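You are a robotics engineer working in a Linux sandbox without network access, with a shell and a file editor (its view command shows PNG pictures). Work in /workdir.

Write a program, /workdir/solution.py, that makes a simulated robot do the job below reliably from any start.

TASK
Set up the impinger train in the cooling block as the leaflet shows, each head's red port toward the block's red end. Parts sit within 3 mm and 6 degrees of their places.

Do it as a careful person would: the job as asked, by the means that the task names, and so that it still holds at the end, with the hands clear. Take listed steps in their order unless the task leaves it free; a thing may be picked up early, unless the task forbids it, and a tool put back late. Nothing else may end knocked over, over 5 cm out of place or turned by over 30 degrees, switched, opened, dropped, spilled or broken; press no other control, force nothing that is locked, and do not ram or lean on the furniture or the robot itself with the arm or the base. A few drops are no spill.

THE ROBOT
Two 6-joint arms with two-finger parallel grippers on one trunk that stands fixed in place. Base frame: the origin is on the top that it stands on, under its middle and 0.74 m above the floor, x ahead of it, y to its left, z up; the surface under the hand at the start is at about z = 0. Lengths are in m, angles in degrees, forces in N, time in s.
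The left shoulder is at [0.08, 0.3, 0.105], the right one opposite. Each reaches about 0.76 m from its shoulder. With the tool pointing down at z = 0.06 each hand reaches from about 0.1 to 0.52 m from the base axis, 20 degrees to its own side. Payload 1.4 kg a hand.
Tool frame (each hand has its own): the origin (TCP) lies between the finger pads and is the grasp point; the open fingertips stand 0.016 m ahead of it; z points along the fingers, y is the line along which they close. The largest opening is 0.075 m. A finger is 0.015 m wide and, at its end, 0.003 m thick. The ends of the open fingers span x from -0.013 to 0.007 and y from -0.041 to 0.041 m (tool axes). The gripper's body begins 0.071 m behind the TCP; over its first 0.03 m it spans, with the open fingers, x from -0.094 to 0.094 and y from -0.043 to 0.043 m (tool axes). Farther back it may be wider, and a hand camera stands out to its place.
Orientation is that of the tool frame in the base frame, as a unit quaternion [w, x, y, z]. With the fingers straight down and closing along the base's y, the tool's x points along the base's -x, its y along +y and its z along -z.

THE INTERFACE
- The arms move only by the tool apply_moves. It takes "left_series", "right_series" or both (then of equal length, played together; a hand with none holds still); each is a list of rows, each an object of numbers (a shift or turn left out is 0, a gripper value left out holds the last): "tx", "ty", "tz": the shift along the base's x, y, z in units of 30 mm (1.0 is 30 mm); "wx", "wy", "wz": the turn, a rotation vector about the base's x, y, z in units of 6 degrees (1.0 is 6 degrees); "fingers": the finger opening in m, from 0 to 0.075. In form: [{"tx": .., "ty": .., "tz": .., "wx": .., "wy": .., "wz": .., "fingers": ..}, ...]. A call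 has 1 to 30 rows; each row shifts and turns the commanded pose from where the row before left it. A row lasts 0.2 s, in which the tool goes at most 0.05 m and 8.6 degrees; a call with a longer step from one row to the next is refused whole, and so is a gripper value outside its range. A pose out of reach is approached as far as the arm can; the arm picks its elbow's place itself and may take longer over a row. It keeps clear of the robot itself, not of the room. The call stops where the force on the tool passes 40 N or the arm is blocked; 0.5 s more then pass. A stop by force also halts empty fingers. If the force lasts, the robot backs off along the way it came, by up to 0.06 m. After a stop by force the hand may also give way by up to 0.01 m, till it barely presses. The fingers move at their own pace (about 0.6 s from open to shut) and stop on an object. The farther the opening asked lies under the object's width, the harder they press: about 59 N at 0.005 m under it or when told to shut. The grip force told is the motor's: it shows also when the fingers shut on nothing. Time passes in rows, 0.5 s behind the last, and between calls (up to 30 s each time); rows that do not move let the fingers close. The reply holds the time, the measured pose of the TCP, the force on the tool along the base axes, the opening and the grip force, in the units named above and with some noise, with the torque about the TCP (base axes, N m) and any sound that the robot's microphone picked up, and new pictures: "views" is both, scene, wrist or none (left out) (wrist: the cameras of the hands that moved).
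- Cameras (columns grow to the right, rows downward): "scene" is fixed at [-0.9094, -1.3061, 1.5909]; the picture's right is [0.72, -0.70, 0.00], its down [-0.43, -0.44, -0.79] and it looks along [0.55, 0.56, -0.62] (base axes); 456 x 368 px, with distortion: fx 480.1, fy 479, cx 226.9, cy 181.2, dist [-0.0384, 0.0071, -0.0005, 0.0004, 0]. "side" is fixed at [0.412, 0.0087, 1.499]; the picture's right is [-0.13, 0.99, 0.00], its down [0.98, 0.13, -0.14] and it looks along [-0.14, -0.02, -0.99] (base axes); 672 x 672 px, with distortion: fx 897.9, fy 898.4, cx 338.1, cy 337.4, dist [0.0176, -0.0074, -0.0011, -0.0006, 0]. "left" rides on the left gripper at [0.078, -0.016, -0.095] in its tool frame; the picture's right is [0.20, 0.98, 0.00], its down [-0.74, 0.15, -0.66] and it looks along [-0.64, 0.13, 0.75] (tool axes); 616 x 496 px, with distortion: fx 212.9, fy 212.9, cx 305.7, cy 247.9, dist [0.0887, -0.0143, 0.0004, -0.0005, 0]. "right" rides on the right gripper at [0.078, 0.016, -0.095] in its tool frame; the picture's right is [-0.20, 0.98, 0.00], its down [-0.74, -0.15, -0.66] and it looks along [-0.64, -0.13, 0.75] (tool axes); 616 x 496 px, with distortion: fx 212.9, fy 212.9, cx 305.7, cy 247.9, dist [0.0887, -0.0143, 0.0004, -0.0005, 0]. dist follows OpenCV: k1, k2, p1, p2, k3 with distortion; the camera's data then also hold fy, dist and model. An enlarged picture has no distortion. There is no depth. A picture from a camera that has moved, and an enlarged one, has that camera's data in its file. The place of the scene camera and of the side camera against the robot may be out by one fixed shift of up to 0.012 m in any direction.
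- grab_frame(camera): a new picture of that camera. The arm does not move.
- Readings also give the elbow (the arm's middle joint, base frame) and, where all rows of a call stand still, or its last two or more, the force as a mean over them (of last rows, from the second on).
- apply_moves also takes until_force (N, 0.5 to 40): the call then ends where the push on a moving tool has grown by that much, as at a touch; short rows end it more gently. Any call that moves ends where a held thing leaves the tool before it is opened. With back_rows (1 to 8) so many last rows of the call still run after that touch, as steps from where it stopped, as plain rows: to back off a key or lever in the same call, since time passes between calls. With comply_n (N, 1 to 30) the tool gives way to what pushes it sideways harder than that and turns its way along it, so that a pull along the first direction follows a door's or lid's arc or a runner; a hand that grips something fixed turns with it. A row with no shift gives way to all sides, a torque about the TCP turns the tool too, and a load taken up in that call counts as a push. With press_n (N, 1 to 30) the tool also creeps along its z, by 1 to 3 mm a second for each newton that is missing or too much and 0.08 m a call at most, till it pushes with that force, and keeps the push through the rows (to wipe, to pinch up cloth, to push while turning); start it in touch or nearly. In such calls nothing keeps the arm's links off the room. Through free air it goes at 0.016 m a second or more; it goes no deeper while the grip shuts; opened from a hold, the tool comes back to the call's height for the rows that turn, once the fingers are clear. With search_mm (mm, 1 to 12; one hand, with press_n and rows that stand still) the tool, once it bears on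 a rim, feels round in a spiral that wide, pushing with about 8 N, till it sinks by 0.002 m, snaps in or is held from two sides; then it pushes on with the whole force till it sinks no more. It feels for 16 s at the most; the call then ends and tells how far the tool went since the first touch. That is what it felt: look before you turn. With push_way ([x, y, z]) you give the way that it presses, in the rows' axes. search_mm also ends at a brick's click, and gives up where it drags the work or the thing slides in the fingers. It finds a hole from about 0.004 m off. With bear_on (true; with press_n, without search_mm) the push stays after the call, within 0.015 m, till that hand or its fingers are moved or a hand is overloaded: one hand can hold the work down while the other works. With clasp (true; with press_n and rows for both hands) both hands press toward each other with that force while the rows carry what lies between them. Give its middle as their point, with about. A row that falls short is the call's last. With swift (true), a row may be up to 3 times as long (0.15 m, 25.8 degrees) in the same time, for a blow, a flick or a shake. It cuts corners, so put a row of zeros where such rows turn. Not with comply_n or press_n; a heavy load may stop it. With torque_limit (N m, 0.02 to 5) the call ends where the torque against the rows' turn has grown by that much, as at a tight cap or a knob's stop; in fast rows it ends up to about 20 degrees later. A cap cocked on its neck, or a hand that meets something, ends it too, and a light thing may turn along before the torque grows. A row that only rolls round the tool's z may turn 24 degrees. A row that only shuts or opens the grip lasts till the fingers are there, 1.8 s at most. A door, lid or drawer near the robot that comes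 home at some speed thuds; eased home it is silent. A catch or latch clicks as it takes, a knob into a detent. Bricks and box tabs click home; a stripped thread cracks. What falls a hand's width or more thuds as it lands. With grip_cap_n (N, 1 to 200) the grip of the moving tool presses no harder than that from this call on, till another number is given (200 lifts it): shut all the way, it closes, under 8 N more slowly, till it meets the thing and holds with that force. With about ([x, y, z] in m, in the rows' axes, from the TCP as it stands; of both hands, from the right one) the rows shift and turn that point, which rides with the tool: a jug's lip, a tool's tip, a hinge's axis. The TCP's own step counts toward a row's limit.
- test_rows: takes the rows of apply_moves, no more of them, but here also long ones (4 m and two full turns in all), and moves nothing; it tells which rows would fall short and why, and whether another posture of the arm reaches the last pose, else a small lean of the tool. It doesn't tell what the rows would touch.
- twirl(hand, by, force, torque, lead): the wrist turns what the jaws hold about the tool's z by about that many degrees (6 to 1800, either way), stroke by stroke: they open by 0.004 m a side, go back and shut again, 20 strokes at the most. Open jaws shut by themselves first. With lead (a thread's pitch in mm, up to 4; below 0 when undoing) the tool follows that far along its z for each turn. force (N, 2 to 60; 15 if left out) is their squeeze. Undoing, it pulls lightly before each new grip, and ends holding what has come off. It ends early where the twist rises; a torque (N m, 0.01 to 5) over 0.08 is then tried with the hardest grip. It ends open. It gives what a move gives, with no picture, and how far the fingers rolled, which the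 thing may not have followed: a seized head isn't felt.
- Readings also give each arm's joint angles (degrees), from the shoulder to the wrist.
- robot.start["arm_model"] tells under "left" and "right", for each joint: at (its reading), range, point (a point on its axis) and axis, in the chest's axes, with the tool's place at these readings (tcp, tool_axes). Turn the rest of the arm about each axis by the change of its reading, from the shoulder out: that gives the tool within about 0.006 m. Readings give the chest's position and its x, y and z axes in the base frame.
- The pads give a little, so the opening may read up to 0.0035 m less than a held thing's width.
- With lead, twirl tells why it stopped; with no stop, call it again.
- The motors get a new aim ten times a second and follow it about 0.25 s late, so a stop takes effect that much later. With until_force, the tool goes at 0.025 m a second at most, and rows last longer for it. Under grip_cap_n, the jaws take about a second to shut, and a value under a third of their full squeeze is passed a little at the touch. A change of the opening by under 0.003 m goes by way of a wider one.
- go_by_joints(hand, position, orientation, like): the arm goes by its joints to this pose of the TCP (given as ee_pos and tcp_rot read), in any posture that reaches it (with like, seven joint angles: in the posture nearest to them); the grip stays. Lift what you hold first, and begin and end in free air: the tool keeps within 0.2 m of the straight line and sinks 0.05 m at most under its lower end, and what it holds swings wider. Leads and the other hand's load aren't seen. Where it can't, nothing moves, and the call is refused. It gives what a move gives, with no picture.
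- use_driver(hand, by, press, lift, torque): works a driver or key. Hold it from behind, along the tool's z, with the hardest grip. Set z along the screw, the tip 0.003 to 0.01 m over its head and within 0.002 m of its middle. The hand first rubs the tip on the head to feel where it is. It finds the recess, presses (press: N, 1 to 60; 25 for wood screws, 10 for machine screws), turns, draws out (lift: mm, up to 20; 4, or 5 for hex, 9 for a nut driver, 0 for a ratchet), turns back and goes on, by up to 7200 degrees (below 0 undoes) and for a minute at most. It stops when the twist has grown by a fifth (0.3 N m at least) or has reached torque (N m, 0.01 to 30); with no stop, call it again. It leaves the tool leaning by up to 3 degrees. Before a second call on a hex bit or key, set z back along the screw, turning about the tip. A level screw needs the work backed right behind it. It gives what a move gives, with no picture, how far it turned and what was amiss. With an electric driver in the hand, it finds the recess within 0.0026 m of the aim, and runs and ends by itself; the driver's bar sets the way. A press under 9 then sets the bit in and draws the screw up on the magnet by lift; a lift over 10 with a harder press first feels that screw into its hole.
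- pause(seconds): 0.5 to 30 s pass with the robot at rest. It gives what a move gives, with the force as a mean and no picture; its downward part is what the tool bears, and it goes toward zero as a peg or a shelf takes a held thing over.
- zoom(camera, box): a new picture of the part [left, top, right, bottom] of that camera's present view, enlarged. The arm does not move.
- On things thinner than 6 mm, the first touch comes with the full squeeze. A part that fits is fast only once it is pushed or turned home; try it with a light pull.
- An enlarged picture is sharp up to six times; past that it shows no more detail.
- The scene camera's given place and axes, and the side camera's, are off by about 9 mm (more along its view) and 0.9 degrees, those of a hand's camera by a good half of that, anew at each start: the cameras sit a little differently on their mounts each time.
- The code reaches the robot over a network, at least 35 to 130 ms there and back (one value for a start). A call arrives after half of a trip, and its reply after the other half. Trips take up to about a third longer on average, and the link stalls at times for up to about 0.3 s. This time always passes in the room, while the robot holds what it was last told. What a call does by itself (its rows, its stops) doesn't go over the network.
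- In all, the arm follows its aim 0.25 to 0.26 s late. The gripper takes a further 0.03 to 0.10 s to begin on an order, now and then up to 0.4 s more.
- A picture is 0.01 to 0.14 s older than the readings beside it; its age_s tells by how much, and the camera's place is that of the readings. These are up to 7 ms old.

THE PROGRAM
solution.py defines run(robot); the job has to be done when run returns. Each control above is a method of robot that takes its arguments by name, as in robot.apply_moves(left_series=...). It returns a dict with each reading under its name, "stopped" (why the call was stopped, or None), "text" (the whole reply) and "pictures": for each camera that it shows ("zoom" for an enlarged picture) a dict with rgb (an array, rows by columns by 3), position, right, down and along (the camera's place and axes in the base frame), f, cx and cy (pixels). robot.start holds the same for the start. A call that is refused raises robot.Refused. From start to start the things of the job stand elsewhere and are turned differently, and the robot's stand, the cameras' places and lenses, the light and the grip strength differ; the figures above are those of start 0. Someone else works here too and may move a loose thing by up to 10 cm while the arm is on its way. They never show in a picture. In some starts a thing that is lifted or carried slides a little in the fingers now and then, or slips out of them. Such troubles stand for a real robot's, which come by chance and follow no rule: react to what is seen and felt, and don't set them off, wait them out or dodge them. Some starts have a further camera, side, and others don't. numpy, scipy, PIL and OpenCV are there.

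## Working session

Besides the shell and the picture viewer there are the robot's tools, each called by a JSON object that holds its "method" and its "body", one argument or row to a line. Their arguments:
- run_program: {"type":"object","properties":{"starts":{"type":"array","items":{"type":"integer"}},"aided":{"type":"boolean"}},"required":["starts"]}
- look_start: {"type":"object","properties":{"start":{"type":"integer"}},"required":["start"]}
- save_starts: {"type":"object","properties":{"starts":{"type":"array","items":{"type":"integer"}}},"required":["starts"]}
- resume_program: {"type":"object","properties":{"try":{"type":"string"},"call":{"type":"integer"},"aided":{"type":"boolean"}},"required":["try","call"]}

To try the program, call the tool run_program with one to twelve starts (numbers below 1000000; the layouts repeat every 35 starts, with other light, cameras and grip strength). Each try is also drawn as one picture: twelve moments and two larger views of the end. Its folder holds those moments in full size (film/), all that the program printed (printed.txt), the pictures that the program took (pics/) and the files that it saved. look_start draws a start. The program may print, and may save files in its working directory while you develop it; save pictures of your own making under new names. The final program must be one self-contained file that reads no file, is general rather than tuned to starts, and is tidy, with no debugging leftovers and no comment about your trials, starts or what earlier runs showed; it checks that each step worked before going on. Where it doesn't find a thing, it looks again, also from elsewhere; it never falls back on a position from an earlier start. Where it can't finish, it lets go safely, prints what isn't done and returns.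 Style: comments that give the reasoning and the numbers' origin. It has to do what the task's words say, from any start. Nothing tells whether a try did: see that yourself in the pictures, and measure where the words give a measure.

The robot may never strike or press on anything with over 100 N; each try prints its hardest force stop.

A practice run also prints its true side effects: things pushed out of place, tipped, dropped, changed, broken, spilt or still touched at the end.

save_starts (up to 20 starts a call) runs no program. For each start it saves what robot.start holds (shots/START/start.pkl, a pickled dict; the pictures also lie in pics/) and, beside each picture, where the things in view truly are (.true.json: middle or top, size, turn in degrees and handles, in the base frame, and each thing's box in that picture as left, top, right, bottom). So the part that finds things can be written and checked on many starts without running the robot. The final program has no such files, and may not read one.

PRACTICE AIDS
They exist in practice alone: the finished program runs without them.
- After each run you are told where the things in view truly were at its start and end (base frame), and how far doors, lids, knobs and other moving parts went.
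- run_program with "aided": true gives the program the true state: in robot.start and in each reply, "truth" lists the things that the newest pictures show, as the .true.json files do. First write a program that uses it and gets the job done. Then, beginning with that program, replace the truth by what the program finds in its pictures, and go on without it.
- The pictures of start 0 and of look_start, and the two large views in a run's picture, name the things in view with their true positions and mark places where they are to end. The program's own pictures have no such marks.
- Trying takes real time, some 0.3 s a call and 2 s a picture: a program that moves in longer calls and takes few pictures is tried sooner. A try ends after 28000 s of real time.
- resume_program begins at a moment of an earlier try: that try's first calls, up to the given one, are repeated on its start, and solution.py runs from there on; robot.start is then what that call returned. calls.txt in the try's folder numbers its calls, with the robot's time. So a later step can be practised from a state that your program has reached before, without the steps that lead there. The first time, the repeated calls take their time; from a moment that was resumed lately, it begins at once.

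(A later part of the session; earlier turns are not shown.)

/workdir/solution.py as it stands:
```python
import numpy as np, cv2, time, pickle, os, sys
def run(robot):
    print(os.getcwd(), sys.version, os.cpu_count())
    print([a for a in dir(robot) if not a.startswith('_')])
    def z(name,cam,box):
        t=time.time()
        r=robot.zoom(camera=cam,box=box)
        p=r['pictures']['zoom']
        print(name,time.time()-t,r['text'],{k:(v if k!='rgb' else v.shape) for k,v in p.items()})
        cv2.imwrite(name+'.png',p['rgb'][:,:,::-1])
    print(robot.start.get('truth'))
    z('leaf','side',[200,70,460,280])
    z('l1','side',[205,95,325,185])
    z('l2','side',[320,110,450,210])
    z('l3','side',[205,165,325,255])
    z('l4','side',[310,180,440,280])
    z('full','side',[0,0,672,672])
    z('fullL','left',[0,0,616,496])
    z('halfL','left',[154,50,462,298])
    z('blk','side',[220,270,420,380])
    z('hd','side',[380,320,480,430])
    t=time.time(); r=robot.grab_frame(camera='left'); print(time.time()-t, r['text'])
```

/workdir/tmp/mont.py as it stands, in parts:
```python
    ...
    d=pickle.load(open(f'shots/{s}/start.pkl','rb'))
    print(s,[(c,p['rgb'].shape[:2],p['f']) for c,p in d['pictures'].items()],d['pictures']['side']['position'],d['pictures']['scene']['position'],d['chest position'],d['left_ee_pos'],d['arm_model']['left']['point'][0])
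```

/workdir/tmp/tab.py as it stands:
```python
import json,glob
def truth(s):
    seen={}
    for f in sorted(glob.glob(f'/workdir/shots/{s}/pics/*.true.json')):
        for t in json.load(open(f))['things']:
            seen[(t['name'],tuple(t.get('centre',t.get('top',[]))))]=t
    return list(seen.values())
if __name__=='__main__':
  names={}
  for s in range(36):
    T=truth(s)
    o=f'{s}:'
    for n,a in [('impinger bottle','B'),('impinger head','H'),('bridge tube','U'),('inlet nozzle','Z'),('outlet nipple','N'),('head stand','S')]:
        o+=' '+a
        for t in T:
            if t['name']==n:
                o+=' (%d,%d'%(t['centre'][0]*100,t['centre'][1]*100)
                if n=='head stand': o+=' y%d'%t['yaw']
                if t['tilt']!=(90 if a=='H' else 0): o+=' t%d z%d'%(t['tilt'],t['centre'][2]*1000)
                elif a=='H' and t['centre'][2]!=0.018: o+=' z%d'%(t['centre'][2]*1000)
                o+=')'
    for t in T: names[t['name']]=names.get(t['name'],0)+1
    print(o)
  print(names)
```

View /workdir/tmp/a.png

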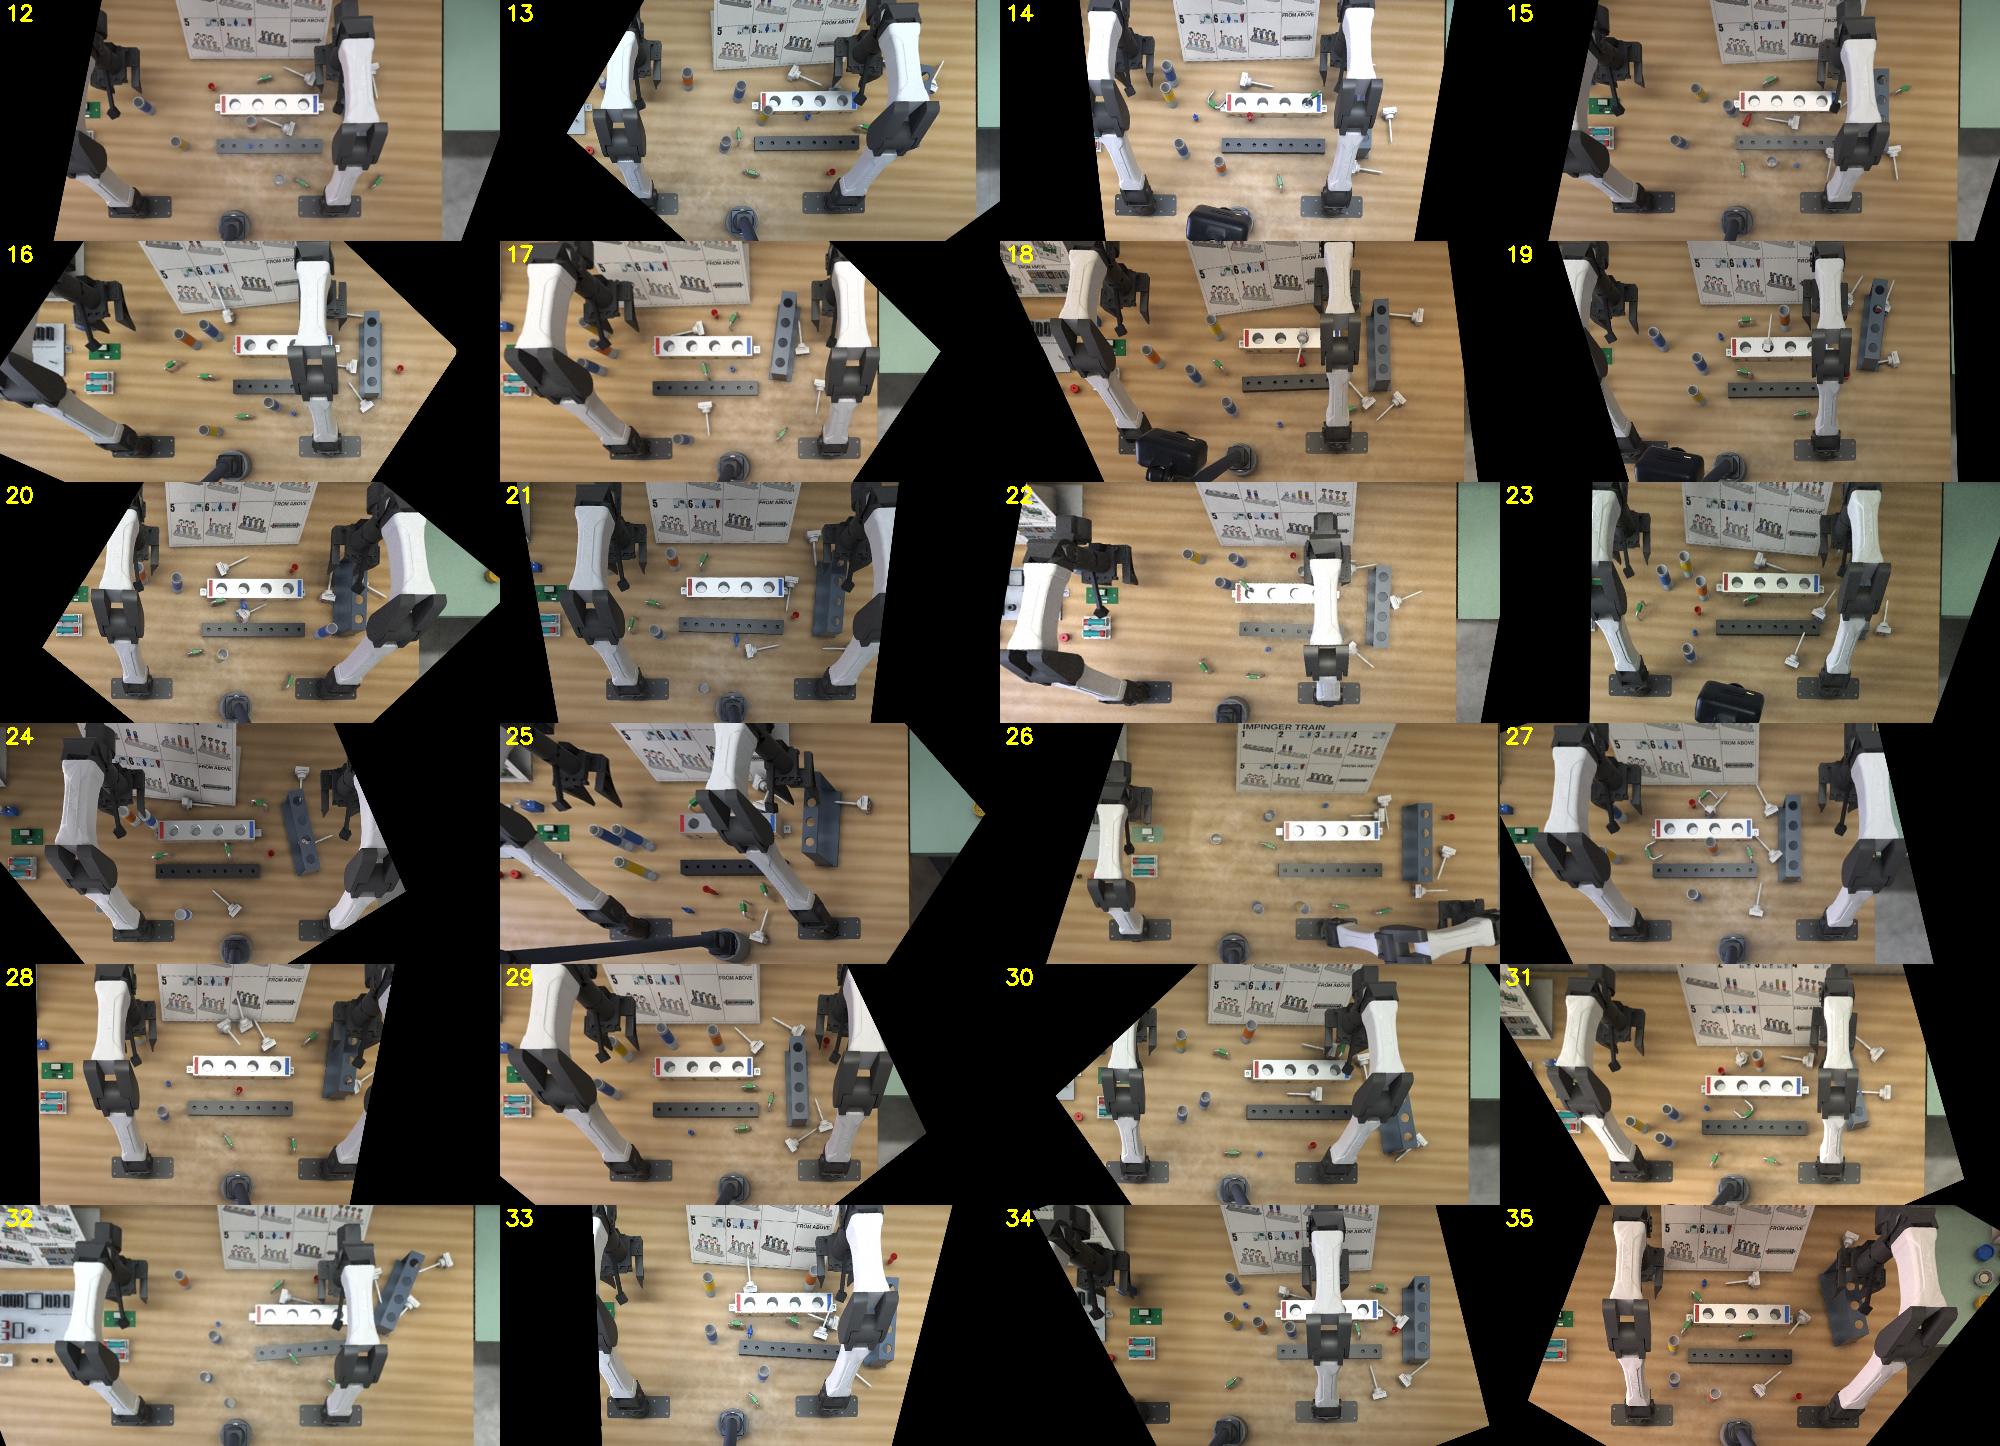

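```bash
cd /workdir; mkdir -p src exp; python3 - <<'E'
import pickle,numpy as np
from scipy.spatial.transform import Rotation as Ro
np.set_printoptions(precision=4,suppress=True,linewidth=150)
for side in ['left','right']:
  acc=[]
  for s in range(40):
    d=pickle.load(open(f'shots/{s}/start.pkl','rb')); m=d['arm_model'][side]
    idx=[0,1,3,4,5,6]; ref=np.array([0,0,90,90,90,0.])
    P=np.array(m['point'])[idx];A=np.array(m['axis'])[idx];dq=np.radians(ref-np.array(m['at'])[idx])
    R=np.eye(3);t=np.zeros(3);out=[]
    for p,a,q in zip(P,A,dq):
        out.append(np.r_[R@p+t,R@a]); r=Ro.from_rotvec(a/np.linalg.norm(a)*q).as_matrix(); t=R@(p-r@p)+t; R=R@r
    out.append(np.r_[R@m['tcp']+t,R@np.array(m['tool_axes'])[0]]); out.append(np.r_[R@np.array(m['tool_axes'])[1],R@np.array(m['tool_axes'])[2]])
    # camera in tool
    p=d['pictures'][side]; Rt=np.array(m['tool_axes']).T
    out.append(np.r_[Rt.T@(p['position']-d[side+'_ee_pos']),Rt.T@p['right']]); out.append(np.r_[Rt.T@p['down'],Rt.T@p['along']])
    acc.append(out)
  print(side);print(np.c_[np.mean(acc,0),np.std(acc,0).max(1)])
E
```

```text
left
[[ 0.06    0.3    -0.0409  0.      0.     -1.      0.    ]
 [ 0.08    0.2999 -0.      0.      1.      0.      0.0001]
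 [ 0.08    0.3     0.264   0.      1.      0.      0.0001]
 [ 0.325   0.3     0.324   0.      1.      0.      0.0001]
 [ 0.3645  0.3     0.25    1.     -0.      0.      0.0001]
 [ 0.325   0.3     0.2147  0.      0.      1.      0.0001]
 [ 0.281   0.3     0.0837 -1.      0.      0.      0.0001]
 [ 0.      1.      0.     -0.     -0.     -1.      0.0001]
 [ 0.0779 -0.016  -0.0949  0.2029  0.9792 -0.0002  0.0008]
 [-0.7385  0.1529 -0.6567 -0.643   0.1334  0.7541  0.0008]]
right
[[ 0.06   -0.3    -0.0409  0.      0.      1.      0.    ]
 [ 0.08   -0.3    -0.      0.      1.      0.      0.0001]
 [ 0.08   -0.3     0.264   0.      1.     -0.      0.0001]
 [ 0.325  -0.3     0.324   0.      1.     -0.      0.0001]
 [ 0.3645 -0.3     0.25   -1.      0.      0.      0.0001]
 [ 0.325  -0.3     0.2147  0.     -0.     -1.      0.0001]
 [ 0.281  -0.3     0.0837 -1.     -0.     -0.      0.0001]
 [-0.      1.     -0.      0.     -0.     -1.      0.0001]
 [ 0.0779  0.0161 -0.0949 -0.2029  0.9792 -0.0002  0.0008]
 [-0.7385 -0.1532 -0.6566 -0.643  -0.1331  0.7542  0.0009]]
```

```bash
cd /workdir; cat > src/10_geom.py <<'E'
import itertools

import cv2
import numpy as np
from scipy.spatial.transform import Rotation

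MM = 0.001
DEG = np.pi / 180
EX, EY, EZ = np.eye(3)


# ---------------------------------------------------------------------------
# Poses (4 x 4 matrices)
# ---------------------------------------------------------------------------

def norm(v):
    return np.sqrt(np.sum(np.square(v), axis=-1))


def unit(v):
    v = np.asarray(v, float)
    return v / np.maximum(norm(v), 1e-12)[..., None]


def rot(vector):
    """Rotation matrix of a rotation vector."""
    return cv2.Rodrigues(np.asarray(vector, float))[0]


def rotvec(matrix):
    return Rotation.from_matrix(matrix).as_rotvec()


def axis_rot(axis, angle):
    """Rotations about base axis 0, 1 or 2, for one angle or an array of them."""
    angle = np.asarray(angle, float)
    i, j = (axis + 1) % 3, (axis + 2) % 3
    m = np.zeros(angle.shape + (3, 3))
    m[..., axis, axis] = 1
    m[..., i, i] = m[..., j, j] = np.cos(angle)
    m[..., j, i] = np.sin(angle)
    m[..., i, j] = -m[..., j, i]
    return m


def pose(rotation=np.eye(3), position=(0, 0, 0)):
    rotation, position = np.asarray(rotation, float), np.asarray(position, float)
    t = np.zeros(np.broadcast_shapes(rotation.shape[:-2], position.shape[:-1]) + (4, 4))
    t[..., :3, :3], t[..., :3, 3], t[..., 3, 3] = rotation, position, 1
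    return t


def inverse(t):
    back = np.swapaxes(t[..., :3, :3], -1, -2)
    return pose(back, -(back @ t[..., :3, 3:])[..., 0])


def apply(t, points):
    return np.asarray(points, float) @ t[:3, :3].T + t[:3, 3]


def shifted(t, by):
    return pose(t[..., :3, :3], t[..., :3, 3] + by)


def nudged(t, step):
    """Pose after a shift (first three) and a turn about its own origin (last three), in outer axes."""
    return pose(rot(step[3:]) @ t[:3, :3], t[:3, 3] + step[:3])


def gap(a, b):
    """The step that nudged() needs to get from pose a to pose b."""
    return np.r_[b[:3, 3] - a[:3, 3], rotvec(b[:3, :3] @ a[:3, :3].T)]


def angle_between(a, b):
    return np.arccos(np.clip(np.sum(unit(a) * unit(b), axis=-1), -1, 1))


def wrap(angle):
    return (angle + np.pi) % (2 * np.pi) - np.pi


def skew(v):
    return np.array([[0, -v[2], v[1]], [v[2], 0, -v[0]], [-v[1], v[0], 0]])


# ---------------------------------------------------------------------------
# Arm kinematics
# ---------------------------------------------------------------------------

class Chain:
    """One arm in closed form. The link lengths are those of robot.start["arm_model"].

    Joints, counted alike for both arms: yaw, shoulder, elbow, wrist pitch,
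    wrist swing (0 in the arm's plane) and roll.
    """
    SHOULDER_OUT, UPPER, FORE, FORE_UP, WRIST = 0.02, 0.264, 0.245, 0.06, 0.074
    HAND = np.array([0.044, 0, 0.1663])  # from the crossing of the last two axes to the TCP, tool axes
    DOWN = np.diag([-1.0, 1, -1])

    def __init__(self, side, start):
        model = start["arm_model"][side]
        self.foot = np.r_[model["point"][0][:2], round(start["chest position"][2], 3)]
        self.sign = np.array([-1, 1, 1, 1, 1, 1] if side == "left" else [1, 1, 1, 1, -1, -1])
        ends = np.array([self.from_reading(r) for r in np.transpose(model["range"])])
        self.low, self.high = ends.min(0), ends.max(0)

    def from_reading(self, degrees):
        return (np.array(degrees)[[0, 1, 3, 4, 5, 6]] - [0, 0, 0, 0, 90, 0]) * self.sign * DEG

    def links(self, q):
        """Frames of the six links, each with its origin on its joint, and of the tool: (..., 7, 4, 4)."""
        q = np.asarray(q, float)
        r1 = axis_rot(2, q[..., 0])
        r2 = r1 @ axis_rot(1, q[..., 1])
        r3 = r2 @ axis_rot(1, q[..., 2] - np.pi / 2)
        r4 = r3 @ axis_rot(1, q[..., 3] - np.pi / 2)
        r5 = r4 @ axis_rot(0, q[..., 4])
        r6 = r5 @ axis_rot(2, q[..., 5])
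        tool = r6 @ self.DOWN
        p2 = self.foot + r1[..., 0] * self.SHOULDER_OUT
        p3 = p2 + r2[..., 2] * self.UPPER
        p4 = p3 + r3 @ np.array([self.FORE, 0, self.FORE_UP])
        p5 = p4 - r4[..., 2] * self.WRIST
        return pose(np.stack([r1, r2, r3, r4, r5, r6, tool], -3),
                    np.stack([self.foot + 0 * p2, p2, p3, p4, p5, p5, p5 + tool @ self.HAND], -2))

    def tool(self, q):
        return self.links(q)[..., 6, :, :]

    def axes(self, links):
        return links[np.arange(6), :3, [2, 1, 1, 1, 0, 2]]

    def jacobian(self, q, point=None):
        links = self.links(q)
        axes = self.axes(links)
        point = links[6, :3, 3] if point is None else point
        return np.r_[np.cross(axes, point - links[:6, :3, 3]).T, axes.T]

    def solve(self, tool):
        """Joints for tool poses, and how far (rad) the tightest joint is from its end; below 0 is out of reach."""
        r, p = tool[..., :3, :3], tool[..., :3, 3]
        wrist = p - r @ self.HAND - self.foot
        yaw = np.arctan2(wrist[..., 1], wrist[..., 0])
        m = axis_rot(2, -yaw) @ r @ self.DOWN
        swing = -np.arcsin(np.clip(m[..., 1, 2], -1, 1))
        pitch = np.arctan2(m[..., 0, 2], m[..., 2, 2])
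        roll = np.arctan2(m[..., 1, 0], m[..., 1, 1])
        out = norm(wrist[..., :2]) - self.SHOULDER_OUT + self.WRIST * np.sin(pitch)
        up = wrist[..., 2] + self.WRIST * np.cos(pitch)
        fore = np.hypot(self.FORE, self.FORE_UP)
        cosine = (out ** 2 + up ** 2 - self.UPPER ** 2 - fore ** 2) / (2 * self.UPPER * fore)
        bend = np.arccos(np.clip(cosine, -1, 1))
        shoulder = np.arctan2(out, up) - np.arctan2(fore * np.sin(bend), self.UPPER + fore * np.cos(bend))
        elbow = bend + np.arctan2(self.FORE_UP, self.FORE)
        q = np.stack([yaw, shoulder, elbow, wrap(pitch + np.pi - shoulder - elbow), swing, roll], -1)
        room = np.minimum(q - self.low, self.high - q).min(-1)
        # A stretched elbow, a wrist over the yaw axis and a wrist swung square to the arm are singular.
        room = np.minimum(room, bend - 15 * DEG - np.maximum(cosine - 1, 0))
        room = np.minimum(room, (norm(wrist[..., :2]) - 0.07) * 5)
        return q, np.minimum(room, 80 * DEG - np.abs(swing))
E
cat > exp/base.py <<'E'
import pickle, time
np.set_printoptions(precision=2,suppress=True,linewidth=170)
def rpose(r,side):
    w,x,y,z=r[side+'_tcp_rot']; return pose(Rotation.from_quat([x,y,z,w]).as_matrix(),r[side+'_ee_pos'])
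class A:
    def __init__(s,robot,side):
        s.robot=robot;s.side=side;s.ch=Chain(side,robot.start);s.r=robot.start;s.cmd=rpose(s.r,side)
    def rows(s,path,fingers=None,**kw):
        rows=[]
        for T in path:
            g=gap(s.cmd,T); s.cmd=T
            row=dict(zip(['tx','ty','tz','wx','wy','wz'],map(float,np.r_[g[:3]/.03,g[3:]/DEG/6])))
            if fingers is not None: row['fingers']=fingers
            rows.append(row)
        for k in range(0,len(rows),30):
            t=time.time()
            s.r=s.robot.apply_moves(**{s.side+'_series':rows[k:k+30]},**kw); s.dt=time.time()-t
            if s.r['stopped']: print('STOP',s.r['stopped']); break
        return s.r
    def goq(s,q,step=.03,**kw):
        q0=s.ch.solve(s.cmd)[0]
        for n in range(1,200):
            P=s.ch.tool(np.linspace(q0,q,n+1)); G=np.array([gap(a,b) for a,b in zip(P,P[1:])])
            if norm(G[:,:3]).max()<step and norm(G[:,3:]).max()<7*DEG: break
        return s.rows(P[1:],**kw)
    def go(s,T,**kw):
        q,room=s.ch.solve(T); assert room>0,(q/DEG,room)
        return s.goq(q,**kw)
    def line(s,T,n,**kw):
        g=gap(s.cmd,T); c=s.cmd
        return s.rows([nudged(c,g*k/n) for k in range(1,n+1)],**kw)
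    def T(s): return rpose(s.r,s.side)
    def show(s,tag):
        g=gap(s.cmd,s.T()); print(tag,'t%.1f rt%.2f'%(s.r['t'],s.dt),'pos',s.T()[:3,3]*1000,'err',g[:3]*1000,g[3:]/DEG,'dq',(s.ch.solve(s.T())[0]-s.ch.solve(s.cmd)[0])/DEG,'F',s.r[s.side+'_contact_force'])
E
cat > exp/e1.py <<'E'
def run(robot):
    a=A(robot,'left')
    a.line(pose(Chain.DOWN,[.33,.3,.17]),5); a.show('up'); print(a.r['text']); print(a.r.keys())
    for k in range(3): a.line(a.cmd,1); a.show('zero')
    for ax in range(3):
        for k in range(7): a.line(shifted(a.cmd,np.eye(3)[ax]*.001),1); a.show('+1mm%d'%ax)
        for k in range(9): a.line(shifted(a.cmd,-np.eye(3)[ax]*.001),1); a.show('-1mm%d'%ax)
    a.go(pose(axis_rot(2,-.6)@axis_rot(1,-.7)@Chain.DOWN,[.38,.05,.25])); a.show('far')
    a.line(a.cmd,10); a.show('zero')
    a.line(a.cmd,30); a.show('zero')
    print(a.ch.from_reading(a.r['left_joint angles'])/DEG,a.ch.solve(a.T())[0]/DEG)
E
cat src/10_geom.py exp/base.py exp/e1.py > solution.py
```

```text
(no output)
```

{"method": "run_program", "body": {
  "starts": [0]
}}

```text
start 0: the program ran to its end; ended at 52 s after 55 calls; force stops 0; side effects: none; picture: runs/004_start0/film.png
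truly, at the start (base frame, m): impinger bottle middle [0.506, 0.276, 0.053], turned -14.0 degrees; impinger bottle middle [0.16, 0.198, 0.053], turned -142.0 degrees; impinger bottle middle [0.269, 0.201, 0.053], turned 123.0 degrees; impinger bottle middle [0.116, 0.079, 0.053], turned 127.0 degrees; impinger head middle [0.169, -0.102, 0.018], turned -139.0 degrees; impinger head middle [0.589, -0.339, 0.018], turned 66.0 degrees; impinger head middle [0.347, -0.185, 0.031], turned 50.0 degrees; impinger head middle [0.487, -0.013, 0.018], turned 7.0 degrees; bridge tube middle [0.428, 0.129, 0.024], turned -139.0 degrees; bridge tube middle [0.337, 0.161, 0.024], turned 145.0 degrees; bridge tube middle [0.31, -0.03, 0.024], turned 99.0 degrees; inlet nozzle middle [0.12, -0.19, 0.021], turned 171.0 degrees; outlet nipple middle [0.479, 0.106, 0.021], turned -79.0 degrees; head stand middle [0.411, -0.326, 0.048], turned 13.0 degrees; display board middle [0.367, 0.575, 0.007], turned -90.0 degrees; cell block middle [0.265, 0.585, 0.011], turned -90.0 degrees
truly, at the end (base frame, m): impinger bottle middle [0.506, 0.276, 0.053], turned -14.0 degrees; impinger bottle middle [0.16, 0.198, 0.053], turned -142.0 degrees; impinger bottle middle [0.269, 0.201, 0.053], turned 123.0 degrees; impinger bottle middle [0.116, 0.079, 0.053], turned 127.0 degrees; impinger head middle [0.169, -0.102, 0.018], turned -139.0 degrees; impinger head middle [0.589, -0.339, 0.018], turned 66.0 degrees; impinger head middle [0.347, -0.185, 0.031], turned 50.0 degrees; impinger head middle [0.487, -0.013, 0.018], turned 7.0 degrees; bridge tube middle [0.428, 0.129, 0.024], turned -139.0 degrees; bridge tube middle [0.337, 0.161, 0.024], turned 145.0 degrees; bridge tube middle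 [0.31, -0.03, 0.024], turned 99.0 degrees; inlet nozzle middle [0.12, -0.19, 0.021], turned 171.0 degrees; outlet nipple middle [0.479, 0.106, 0.021], turned -79.0 degrees; head stand middle [0.411, -0.326, 0.048], turned 13.0 degrees; fittings block middle [0.25, -0.01, 0.01], turned -90.0 degrees; leaflet middle [0.624, 0.03, 0.133], turned -90.0 degrees
 -0.5]
+1mm2 t30.4 rt0.62 pos [327.3 299.5 171.4] err [-0.7  1.5 -1.6] [-0.  0. -0.] dq [ 0.28 -0.23  0.64 -0.41 -0.   -0.28] F [-0.9, 0.6, -1.2]
+1mm2 t31.1 rt0.63 pos [327.3 299.6 173. ] err [-0.7  1.6 -1. ] [-0.  0. -0.] dq [ 0.29 -0.21  0.47 -0.27 -0.   -0.29] F [-0.5, -0.1, -1.0]
+1mm2 t31.9 rt0.62 pos [327.3 299.  174.3] err [-0.7  1.  -0.7] [-0.   -0.11 -0.  ] dq [ 0.18 -0.3   0.49 -0.31  0.   -0.18] F [-4.0, 0.9, -2.6]
+1mm2 t32.6 rt1.25 pos [327.5 299.3 174.3] err [-0.5  1.3 -1.7] [-0.   -0.23 -0.  ] dq [ 0.24 -0.41  0.83 -0.66  0.   -0.24] F [-0.4, 0.6, -0.4]
+1mm2 t33.4 rt0.59 pos [328.2 299.1 175.1] err [ 0.2  1.1 -1.9] [-0.   -0.34 -0.  ] dq [ 0.2  -0.36  0.81 -0.79  0.   -0.2 ] F [-2.1, 0.7, -2.0]
-1mm2 t34.2 rt0.72 pos [328.2 299.1 175.1] err [ 0.2  1.1 -0.9] [-0.   -0.34 -0.  ] dq [ 0.2  -0.31  0.52 -0.55  0.   -0.2 ] F [-2.8, 0.8, -1.3]
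-1mm2 t34.9 rt0.70 pos [328.3 299.3 175.1] err [0.3 1.3 0.1] [-0.   -0.46 -0.  ] dq [ 0.24 -0.35  0.31 -0.42  0.   -0.24] F [-1.5, 0.0, -0.7]
-1mm2 t35.7 rt0.61 pos [328.3 299.  174.9] err [0.3 1.  0.9] [-0.   -0.46 -0.  ] dq [ 0.18 -0.31  0.08 -0.23  0.   -0.18] F [1.2, 1.0, 1.8]
-1mm2 t36.4 rt0.61 pos [328.2 299.1 174.9] err [0.2 1.1 1.9] [-0.   -0.34 -0.  ] dq [ 0.2  -0.19 -0.28  0.12  0.   -0.2 ] F [0.1, 0.0, 1.5]
-1mm2 t37.2 rt0.59 pos [327.9 299.  174.1] err [-0.1  1.   2.1] [-0.   -0.34 -0.  ] dq [ 0.18 -0.25 -0.25  0.16  0.   -0.18] F [3.9, 1.1, 2.3]
-1mm2 t37.9 rt1.10 pos [328.  299.1 172.4] err [0.  1.1 1.4] [-0.   -0.11 -0.  ] dq [ 0.2  -0.05 -0.29  0.22  0.   -0.2 ] F [0.2, 0.1, 0.0]
-1mm2 t38.7 rt0.70 pos [328.2 299.1 171.6] err [0.2 1.1 1.6] [-0.   -0.23  0.11] dq [ 0.22 -0.1  -0.29  0.16  0.   -0.1 ] F [0.7, -0.5, 2.1]
-1mm2 t39.5 rt0.67 pos [327.6 298.1 169.7] err [-0.4  0.1  0.7] [-0.    0.11 -0.  ] dq [ 0.02  0.04 -0.19  0.26 -0.   -0.02] F [-1.5, 0.7, -0.8]
-1mm2 t40.2 rt0.72 pos [328.1 298.2 169. ] err [0.1 0.2 1. ] [-0.   -0.11 -0.  ] dq [ 0.04 -0.04 -0.2   0.13  0.   -0.04] F [1.8, -0.4, 0.6]
far t43.0 rt2.45 pos [377.8  49.6 245.9] err [-2.2 -0.4 -4.1] [0.53 0.57 0.2 ] dq [-0.36  0.11  0.48  0.21  0.4   0.4 ] F [3.5, -0.8, 3.5]
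zero t45.5 rt2.46 pos [377.9  49.1 246.2] err [-2.1 -0.9 -3.8] [0.49 0.7  0.05] dq [-0.33  0.3   0.15  0.42  0.21  0.33] F [0.0, 0.9, -1.7]
zero t52.1 rt4.63 pos [377.9  48.9 246.5] err [-2.1 -1.1 -3.5] [0.45 0.56 0.03] dq [-0.38  0.22  0.24  0.27  0.27  0.32] F [-0.3, 1.6, -1.2]
[-39.2   7.1  75.   58.6   3.2   3.8] [-39.18   7.08  74.99  58.64   3.11   3.7 ]
```

```bash
cd /workdir; cat $(ls -d runs/*|tail -1)/printed.txt | head -62
```

```text
up t1.6 rt0.99 pos [331.7 300.  169.5] err [ 1.7  0.  -0.5] [-0.   -0.23 -0.  ] dq [ 0.    0.15 -0.11 -0.28 -0.    0.  ] F [4.5, -0.7, 0.8]
t: 1.6
left_ee_pos: [0.3317, 0.3, 0.1695]
left_tcp_rot: [0.002, 0.0, 1.0, 0.0]
left_contact_force: [4.5, -0.7, 0.8]
left_wrist_torque: [0.01, -0.01, 0.03]
left_width: 0.075
left_gripper_force: 0.0
left_joint angles: [0.0, 10.2, 0.0, 83.3, 86.3, 90.0, 0.0]
left_elbow: [0.127, 0.3, 0.365]
right_ee_pos: [0.3966, -0.2966, 0.1219]
right_tcp_rot: [-0.013, 0.0, 1.0, 0.002]
right_contact_force: [-0.2, 0.2, -0.4]
right_wrist_torque: [-0.02, -0.01, -0.01]
right_width: 0.075
right_gripper_force: 0.1
right_joint angles: [0.4, 25.9, 0.0, 73.6, 81.9, 89.8, 0.4]
right_elbow: [0.195, -0.2988, 0.342]
left joints allow a turn about the tool's z of: [120.0, -120.0]
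chest position: [0.0001, -0.0001, 0.1051]
chest axes: [[1.0, 0.0, 0.0], [0.0, 1.0, 0.0], [0.0, 0.0, 1.0]]
dict_keys(['stopped', 'text', 't', 'left_ee_pos', 'left_tcp_rot', 'left_contact_force', 'left_wrist_torque', 'left_width', 'left_gripper_force', 'left_joint angles', 'left_elbow', 'right_ee_pos', 'right_tcp_rot', 'right_contact_force', 'right_wrist_torque', 'right_width', 'right_gripper_force', 'right_joint angles', 'right_elbow', "left joints allow a turn about the tool's z of", 'chest position', 'chest axes', 'pictures'])
zero t2.4 rt0.50 pos [331.8 300.  169.4] err [ 1.8  0.  -0.6] [-0.   -0.23 -0.  ] dq [ 0.    0.17 -0.11 -0.3  -0.    0.  ] F [2.4, -0.1, 1.6]
zero t3.1 rt0.48 pos [331.8 300.  169.4] err [ 1.8  0.  -0.6] [-0.   -0.23 -0.  ] dq [ 0.    0.17 -0.11 -0.3  -0.    0.  ] F [2.1, 0.3, 1.6]
zero t3.9 rt0.54 pos [331.8 300.  169.4] err [ 1.8  0.  -0.6] [-0.   -0.23 -0.  ] dq [ 0.    0.17 -0.11 -0.3  -0.    0.  ] F [3.1, -1.1, 1.3]
+1mm0 t4.6 rt0.51 pos [331.7 299.8 169.3] err [ 0.7 -0.2 -0.7] [-0.   -0.23 -0.  ] dq [-0.04 -0.08  0.22 -0.37  0.    0.04] F [-0.2, -0.4, -1.5]
+1mm0 t5.4 rt0.52 pos [331.8 299.9 169.3] err [-0.2 -0.1 -0.7] [-0.   -0.23 -0.  ] dq [-0.02 -0.29  0.46 -0.41  0.    0.02] F [-0.9, -0.8, 0.0]
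+1mm0 t6.2 rt1.17 pos [331.9 299.5 169.4] err [-1.1 -0.5 -0.6] [-0.   -0.23 -0.  ] dq [-0.09 -0.49  0.68 -0.42  0.    0.09] F [-0.8, 0.0, -0.9]
+1mm0 t6.9 rt0.54 pos [333.3 299.6 170.7] err [-0.7 -0.4  0.7] [-0.   -0.46 -0.  ] dq [-0.07 -0.56  0.42 -0.33  0.    0.07] F [-3.2, 0.4, -1.6]
+1mm0 t7.7 rt0.51 pos [333.8 299.3 169.7] err [-1.2 -0.7 -0.3] [-0.   -0.23 -0.11] dq [-0.14 -0.5   0.63 -0.36  0.    0.03] F [-1.7, 0.2, -1.3]
+1mm0 t8.4 rt0.50 pos [334.3 299.2 170.1] err [-1.7 -0.8  0.1] [-0.   -0.34 -0.11] dq [-0.16 -0.71  0.77 -0.4   0.    0.05] F [-1.8, 0.4, -1.9]
+1mm0 t9.2 rt0.53 pos [336.1 299.4 169.9] err [-0.9 -0.6 -0.1] [-0.   -0.34 -0.  ] dq [-0.11 -0.53  0.61 -0.42  0.    0.11] F [-1.6, -0.5, -0.7]
-1mm0 t9.9 rt0.47 pos [336.2 299.5 170. ] err [ 0.2 -0.5  0. ] [-0.   -0.46 -0.  ] dq [-0.09 -0.38  0.38 -0.46  0.    0.09] F [-0.1, -0.5, 0.7]
-1mm0 t10.7 rt0.53 pos [336.  299.8 170. ] err [ 1.  -0.2  0. ] [-0.   -0.34 -0.  ] dq [-0.04 -0.09  0.05 -0.3   0.    0.04] F [0.9, -0.8, 0.6]
-1mm0 t11.4 rt1.05 pos [335.6 299.7 170.1] err [ 1.6 -0.3  0.1] [-0.   -0.23 -0.  ] dq [-0.05  0.16 -0.25 -0.13  0.    0.05] F [1.2, 0.2, 0.5]
-1mm0 t12.2 rt0.68 pos [334.4 299.5 170.1] err [ 1.4 -0.5  0.1] [-0.   -0.23 -0.  ] dq [-0.09  0.11 -0.2  -0.14  0.    0.09] F [2.5, 0.2, 1.6]
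-1mm0 t13.0 rt0.68 pos [332.6 299.3 169.4] err [ 0.6 -0.7 -0.6] [-0.    0.   -0.11] dq [-0.14  0.11  0.   -0.12 -0.    0.03] F [0.5, -0.1, 1.6]
-1mm0 t13.7 rt0.68 pos [332.1 299.5 170. ] err [ 1.1 -0.5  0. ] [-0.   -0.11 -0.  ] dq [-0.09  0.15 -0.19 -0.07  0.    0.09] F [1.6, 0.4, 1.1]
-1mm0 t14.5 rt0.51 pos [331.2 299.3 169.7] err [ 1.2 -0.7 -0.3] [-0.    0.   -0.11] dq [-0.14  0.26 -0.24 -0.02 -0.    0.03] F [2.1, -0.7, 2.0]
-1mm0 t15.2 rt0.66 pos [329.7 299.7 169. ] err [ 0.7 -0.3 -1. ] [-0.    0.11 -0.  ] dq [-0.05  0.22 -0.01 -0.1  -0.    0.05] F [2.0, -0.9, 0.6]
-1mm0 t16.0 rt0.55 pos [328.2 298.9 169.2] err [ 0.2 -1.1 -0.8] [-0.    0.11 -0.11] dq [-0.22  0.12  0.07 -0.07 -0.    0.1 ] F [1.0, 0.4, 2.2]
+1mm1 t16.8 rt1.04 pos [328.1 299.8 169.1] err [ 0.1 -1.2 -0.9] [-0.    0.11 -0.  ] dq [-0.22  0.09  0.12 -0.1  -0.    0.22] F [1.5, 0.5, 0.0]
+1mm1 t17.5 rt0.69 pos [327.6 301.4 168.6] err [-0.4 -0.6 -1.4] [-0.    0.11 -0.  ] dq [-0.11 -0.04  0.39 -0.24  0.    0.11] F [1.3, -0.2, 1.0]
+1mm1 t18.3 rt0.57 pos [327.2 301.7 168.7] err [-0.8 -1.3 -1.3] [-0.    0.23 -0.  ] dq [-0.24 -0.03  0.37 -0.12  0.    0.24] F [-0.8, -1.2, -1.6]
+1mm1 t19.0 rt0.65 pos [327.5 303.4 168.8] err [-0.5 -0.6 -1.2] [-0.    0.11  0.11] dq [-0.09 -0.06  0.37 -0.19  0.    0.21] F [1.4, 0.2, 0.9]
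+1mm1 t19.8 rt0.65 pos [327.5 304.1 168.9] err [-0.5 -0.9 -1.1] [-0.    0.11 -0.  ] dq [-0.16 -0.06  0.34 -0.17  0.    0.16] F [1.8, -0.3, 0.5]
+1mm1 t20.5 rt0.55 pos [327.5 305.  168.8] err [-0.5 -1.  -1.2] [-0.    0.11 -0.  ] dq [-0.18 -0.06  0.37 -0.19  0.    0.18] F [-0.9, -0.5, -1.6]
+1mm1 t21.3 rt0.64 pos [327.3 305.7 168.9] err [-0.7 -1.3 -1.1] [-0.    0.11 -0.  ] dq [-0.24 -0.1   0.4  -0.18  0.    0.24] F [-1.5, -1.3, -0.4]
-1mm1 t22.1 rt1.24 pos [327.5 305.2 168.8] err [-0.5 -0.8 -1.2] [-0.    0.11 -0.  ] dq [-0.15 -0.06  0.37 -0.19  0.    0.15] F [0.7, 0.6, 0.2]
-1mm1 t22.8 rt0.71 pos [327.5 305.  168.8] err [-0.5  0.  -1.2] [-0.    0.11 -0.11] dq [-0.02 -0.06  0.36 -0.19  0.   -0.1 ] F [0.8, -1.0, -0.1]
-1mm1 t23.6 rt0.68 pos [327.5 304.4 168.9] err [-0.5  0.4 -1.1] [-0.    0.11 -0.11] dq [ 0.06 -0.05  0.33 -0.17  0.   -0.17] F [-0.6, 0.0, 0.0]
-1mm1 t24.3 rt0.66 pos [327.4 303.9 168.9] err [-0.6  0.9 -1.1] [-0.    0.11 -0.  ] dq [ 0.17 -0.07  0.36 -0.17  0.   -0.17] F [0.2, 0.6, 0.4]
-1mm1 t25.1 rt0.68 pos [327.5 303.  169.1] err [-0.5  1.  -0.9] [-0.    0.11 -0.  ] dq [ 0.18 -0.04  0.28 -0.12  0.   -0.18] F [0.8, -0.4, -1.0]
-1mm1 t25.8 rt0.74 pos [327.1 301.5 169.4] err [-0.9  0.5 -0.6] [-0.    0.11 -0.  ] dq [ 0.09 -0.12  0.3  -0.07  0.   -0.09] F [1.5, 0.7, -0.5]
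-1mm1 t26.6 rt0.79 pos [327.3 301.1 169.3] err [-0.7  1.1 -0.7] [-0.    0.11 -0.  ] dq [ 0.2  -0.08  0.28 -0.08  0.   -0.2 ] F [0.7, -0.2, 0.3]
-1mm1 t27.4 rt1.18 pos [327.7 300.5 169.2] err [-0.3  1.5 -0.8] [-0.    0.11 -0.  ] dq [ 0.28  0.    0.2  -0.09  0.   -0.28] F [0.5, -0.2, 0.3]
-1mm1 t28.1 rt0.64 pos [326.9 299.8 169.1] err [-1.1  1.8 -0.9] [-0.    0.23 -0.  ] dq [ 0.33 -0.08  0.34 -0.03 -0.   -0.33] F [-0.8, 0.4, -1.3]
+1mm2 t28.9 rt0.79 pos [327.  299.9 169.1] err [-1.   1.9 -1.9] [-0.    0.23 -0.  ] dq [ 0.35 -0.1   0.59 -0.27 -0.   -0.35] F [-0.8, 0.7, -2.0]
+1mm2 t29.6 rt0.66 pos [326.9 300.2 170.4] err [-1.1  2.2 -1.6] [-0.    0.11  0.11] dq [ 0.42 -0.21  0.64 -0.31 -0.   -0.31] F [1.2, 0.1, -0.5]
+1mm2 t30.4 rt0.62 pos [327.3 299.5 171.4] err [-0.7  1.5 -1.6] [-0.  0. -0.] dq [ 0.28 -0.23  0.64 -0.41 -0.   -0.28] F [-0.9, 0.6, -1.2]
+1mm2 t31.1 rt0.63 pos [327.3 299.6 173. ] err [-0.7  1.6 -1. ] [-0.  0. -0.] dq [ 0.29 -0.21  0.47 -0.27 -0.   -0.29] F [-0.5, -0.1, -1.0]
+1mm2 t31.9 rt0.62 pos [327.3 299.  174.3] err [-0.7  1.  -0.7] [-0.   -0.11 -0.  ] dq [ 0.18 -0.3   0.49 -0.31  0.   -0.18] F [-4.0, 0.9, -2.6]
```

```bash
cd /workdir; cat >> exp/base.py <<'E'
CAM={'left':pose(np.array([[0.2029,0.9792,0],[-0.7385,0.153,-0.6566],[-0.643,0.1332,0.7542]]).T,[.078,-.016,-.095]),
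     'right':pose(np.array([[-0.2029,0.9792,0],[-0.7385,-0.153,-0.6566],[-0.643,-0.1332,0.7542]]).T,[.078,.016,-.095])}
LOG=[]
def campose(p): return pose(np.array([p['right'],p['down'],p['along']]).T,p['position'])
def zoomat(robot,cam,T,pts,tag,arms=(),pad=0):
    p=robot.start['pictures'][cam]; c=apply(inverse(T),pts)
    uv=cv2.projectPoints(c,np.zeros(3),np.zeros(3),np.array([[p['f'],0,p['cx']],[0,p['fy'],p['cy']],[0,0,1]]),p['dist'])[0][:,0]
    h,w=p['rgb'].shape[:2]
    box=np.clip(np.r_[uv.min(0)-pad,uv.max(0)+pad],0,[w,h,w,h])
    return zoombox(robot,cam,box,tag,arms)
def zoombox(robot,cam,box,tag,arms=()):
    try: r=robot.zoom(camera=cam,box=[int(b) for b in box])
    except robot.Refused as e: print('refused',e,box); return
    LOG.append(dict(tag=tag,cam=cam,pic=r['pictures']['zoom'],truth=r.get('truth'),box=box,read={a.side:{k:v for k,v in a.r.items() if k!='pictures'} for a in arms},cmd={a.side:a.cmd for a in arms}))
    return r
def cube(c,h): return np.array(c)+np.array(list(itertools.product([-1,1],repeat=3)))*h
def dump(): pickle.dump(LOG,open('log.pkl','wb'))
E
cat > exp/e2.py <<'E'
def run(robot):
    t0=time.time(); print('begin',t0)
    tr=robot.start['truth']
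    b0=[t for t in tr if t['name']=='impinger bottle'][0]['centre']
    yb={51:-.01,41:-.09,42:.09,31:-.13}[int(round(b0[0]*100-.01))]
    rng=np.random.default_rng(1)
    arms=[A(robot,'left'),A(robot,'right')]
    park=lambda a: np.array([np.sign(a.ch.foot[1])*35,-20,85,80,0,0])*DEG
    for a in arms:
        a.line(shifted(a.cmd,[-.04,0,.05]),3); a.goq(park(a))
    blk=cube([.38,yb,.02],[.03,.18,.025])
    for cam in ['side','scene']:
        T=campose(robot.start['pictures'][cam])
        zoomat(robot,cam,T,blk,'fixblock',pad=12)
    S=campose(robot.start['pictures']['side'])
    for t in tr[:13]: zoomat(robot,'side',S,cube(t['centre'],.055),'fix '+t['name'])
    for a in arms:
        for f in [.075,.04,.015,0]:
            a.line(a.cmd,3,fingers=f); zoombox(robot,a.side,[190,130,430,324],'fingers',[a])
        a.line(a.cmd,3,fingers=.075)
        n=0
        while n<22:
            R=axis_rot(2,rng.uniform(-2,2))@axis_rot(1,rng.uniform(-1,1))@axis_rot(0,rng.uniform(-.7,.7))@Chain.DOWN
            T=pose(R,[rng.uniform(.15,.42),yb+rng.uniform(-.3,.3),rng.uniform(.17,.27)])
            q,room=a.ch.solve(T)
            if room<8*DEG: continue
            P=a.ch.tool(np.linspace(a.ch.solve(a.cmd)[0],q,12))
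            pts=np.concatenate([apply(p,np.r_[cube([-.005,0,-.1],[.1,.05,.04]),cube([0,0,0],[.01,.045,.016])]) for p in P])
            if pts[:,2].min()<.14 or (pts[:,0]-.35*pts[:,2]).max()>.45 or pts[:,0].min()<.1: continue
            c=apply(inverse(T@CAM[a.side]),blk)
            if c[:,2].min()<.05: continue
            uv=c[:,:2]/c[:,2:]
            if np.abs(uv[:,0]).max()>1.15 or uv[:,1].min()<-.95 or uv[:,1].max()>.1 or uv[:,1].mean()>-.3: continue
            a.goq(q); a.show('pose'); n+=1
            zoomat(robot,a.side,a.T()@CAM[a.side],blk,'block',[a],pad=20)
            if n%3==0: zoomat(robot,'side',S,apply(a.T(),cube([0,0,-.07],.07)),'hand',[a])
        a.goq(park(a))
    dump(); print('end',time.time(),time.time()-t0)
E
cat src/10_geom.py exp/base.py exp/e2.py > solution.py; python3 -c "
import sys; sys.path.insert(0,'tmp')
from tab import *
for s in (0,6,27,19): print(truth(s)[0], json.load(open(f'shots/{s}/pics/000_side.true.json'))['things'][0]['centre'])"
```

```text
{'name': 'impinger bottle', 'centre': [0.506, 0.276, 0.053], 'size': [0.032, 0.032, 0.105], 'yaw': -14.0, 'tilt': 0, 'foot_top_z': [0.0, 0.105], 'box': [485, 541, 517, 563]} [0.506, 0.276, 0.053]
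{'name': 'impinger bottle', 'centre': [0.418, 0.096, 0.053], 'size': [0.032, 0.032, 0.105], 'yaw': -130.0, 'tilt': 0, 'foot_top_z': [0.0, 0.105], 'box': [312, 185, 331, 223]} [0.418, 0.096, 0.053]
{'name': 'impinger bottle', 'centre': [0.42, 0.357, 0.053], 'size': [0.032, 0.032, 0.105], 'yaw': -173.0, 'tilt': 0, 'foot_top_z': [0.0, 0.105], 'box': [168, 158, 201, 194]} [0.42, 0.357, 0.053]
{'name': 'impinger bottle', 'centre': [0.318, 0.081, 0.053], 'size': [0.032, 0.032, 0.105], 'yaw': 102.0, 'tilt': 0, 'foot_top_z': [0.0, 0.105], 'box': [179, 271, 207, 315]} [0.318, 0.081, 0.053]
```

{"method": "run_program", "body": {
  "starts": [6,27,35],
  "aided": true
}}

```text
start 6: the simulator could not run this start; take another

start 27: the simulator could not run this start; take another

start 35: the simulator could not run this start; take another
```

```bash
cd /workdir; ls runs; cat tmp/load.txt; for d in $(ls -d runs/*|tail -3); do ls $d; tail -3 $d/printed.txt | cut -c1-250; done; free -m; ps aux | head -20
```

```text
003_start4
004_start0
005_start27
005_start35
005_start6
0.00 0.03 0.00 2/127 1384
0.00 0.02 0.00 2/139 1410
0.00 0.02 0.00 1/139 1412
0.00 0.02 0.00 5/138 1414
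0.91 0.23 0.07 5/138 1416
1.51 0.41 0.13 5/136 1418
pics
printed.txt
solution.py
begin 1797985609.719949
pics
printed.txt
solution.py
begin 1797985608.6291497
pics
printed.txt
solution.py
begin 1797985610.1359806
               total        used        free      shared  buff/cache   available
Mem:            3984         293        3558          13         349        3691
Swap:              0           0           0
USER       PID %CPU %MEM    VSZ   RSS TTY      STAT START   TIME COMMAND
root         1  0.2  0.3  64312 12276 ?        S<Ll 00:12   1:05 /process_api --firecracker-init --addr 0.0.0.0:2024 --max-ws-buffer-size 32768 --block-local-connections --log-vsock-port 5002 --control-vsock-port 5001 --listen-vsock-port 2024 --tcp-readiness-only --auth-required
root         2  0.0  0.0      0     0 ?        S    00:12   0:00 [kthreadd]
root         3  0.0  0.0      0     0 ?        S    00:12   0:00 [pool_workqueue_release]
root         4  0.0  0.0      0     0 ?        I<   00:12   0:00 [kworker/R-rcu_gp]
root         5  0.0  0.0      0     0 ?        I<   00:12   0:00 [kworker/R-sync_wq]
root         6  0.0  0.0      0     0 ?        I<   00:12   0:00 [kworker/R-kvfree_rcu_reclaim]
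root         7  0.0  0.0      0     0 ?        I<   00:12   0:00 [kworker/R-slub_flushwq]
root         8  0.0  0.0      0     0 ?        I<   00:12   0:00 [kworker/R-netns]
root        10  0.0  0.0      0     0 ?        I<   00:12   0:00 [kworker/0:0H-kblockd]
root        13  0.0  0.0      0     0 ?        I<   00:12   0:00 [kworker/R-mm_percpu_wq]
root        14  0.0  0.0      0     0 ?        S    00:12   0:00 [ksoftirqd/0]
root        15  0.0  0.0      0     0 ?        I    00:12   0:01 [rcu_preempt]
root        16  0.0  0.0      0     0 ?        S    00:12   0:00 [rcu_exp_par_gp_kthread_worker/0]
root        17  0.0  0.0      0     0 ?        S    00:12   0:00 [rcu_exp_gp_kthread_worker]
root        18  0.0  0.0      0     0 ?        S    00:12   0:00 [migration/0]
root        19  0.0  0.0      0     0 ?        I<   00:12   0:00 [kworker/R-vmap_drain]
root        20  0.0  0.0      0     0 ?        I<   00:12   0:00 [kworker/R-vmap_drain_helpers]
root        21  0.0  0.0      0     0 ?        S    00:12   0:00 [cpuhp/0]
root        22  0.0  0.0      0     0 ?        S    00:12   0:00 [cpuhp/1]
```

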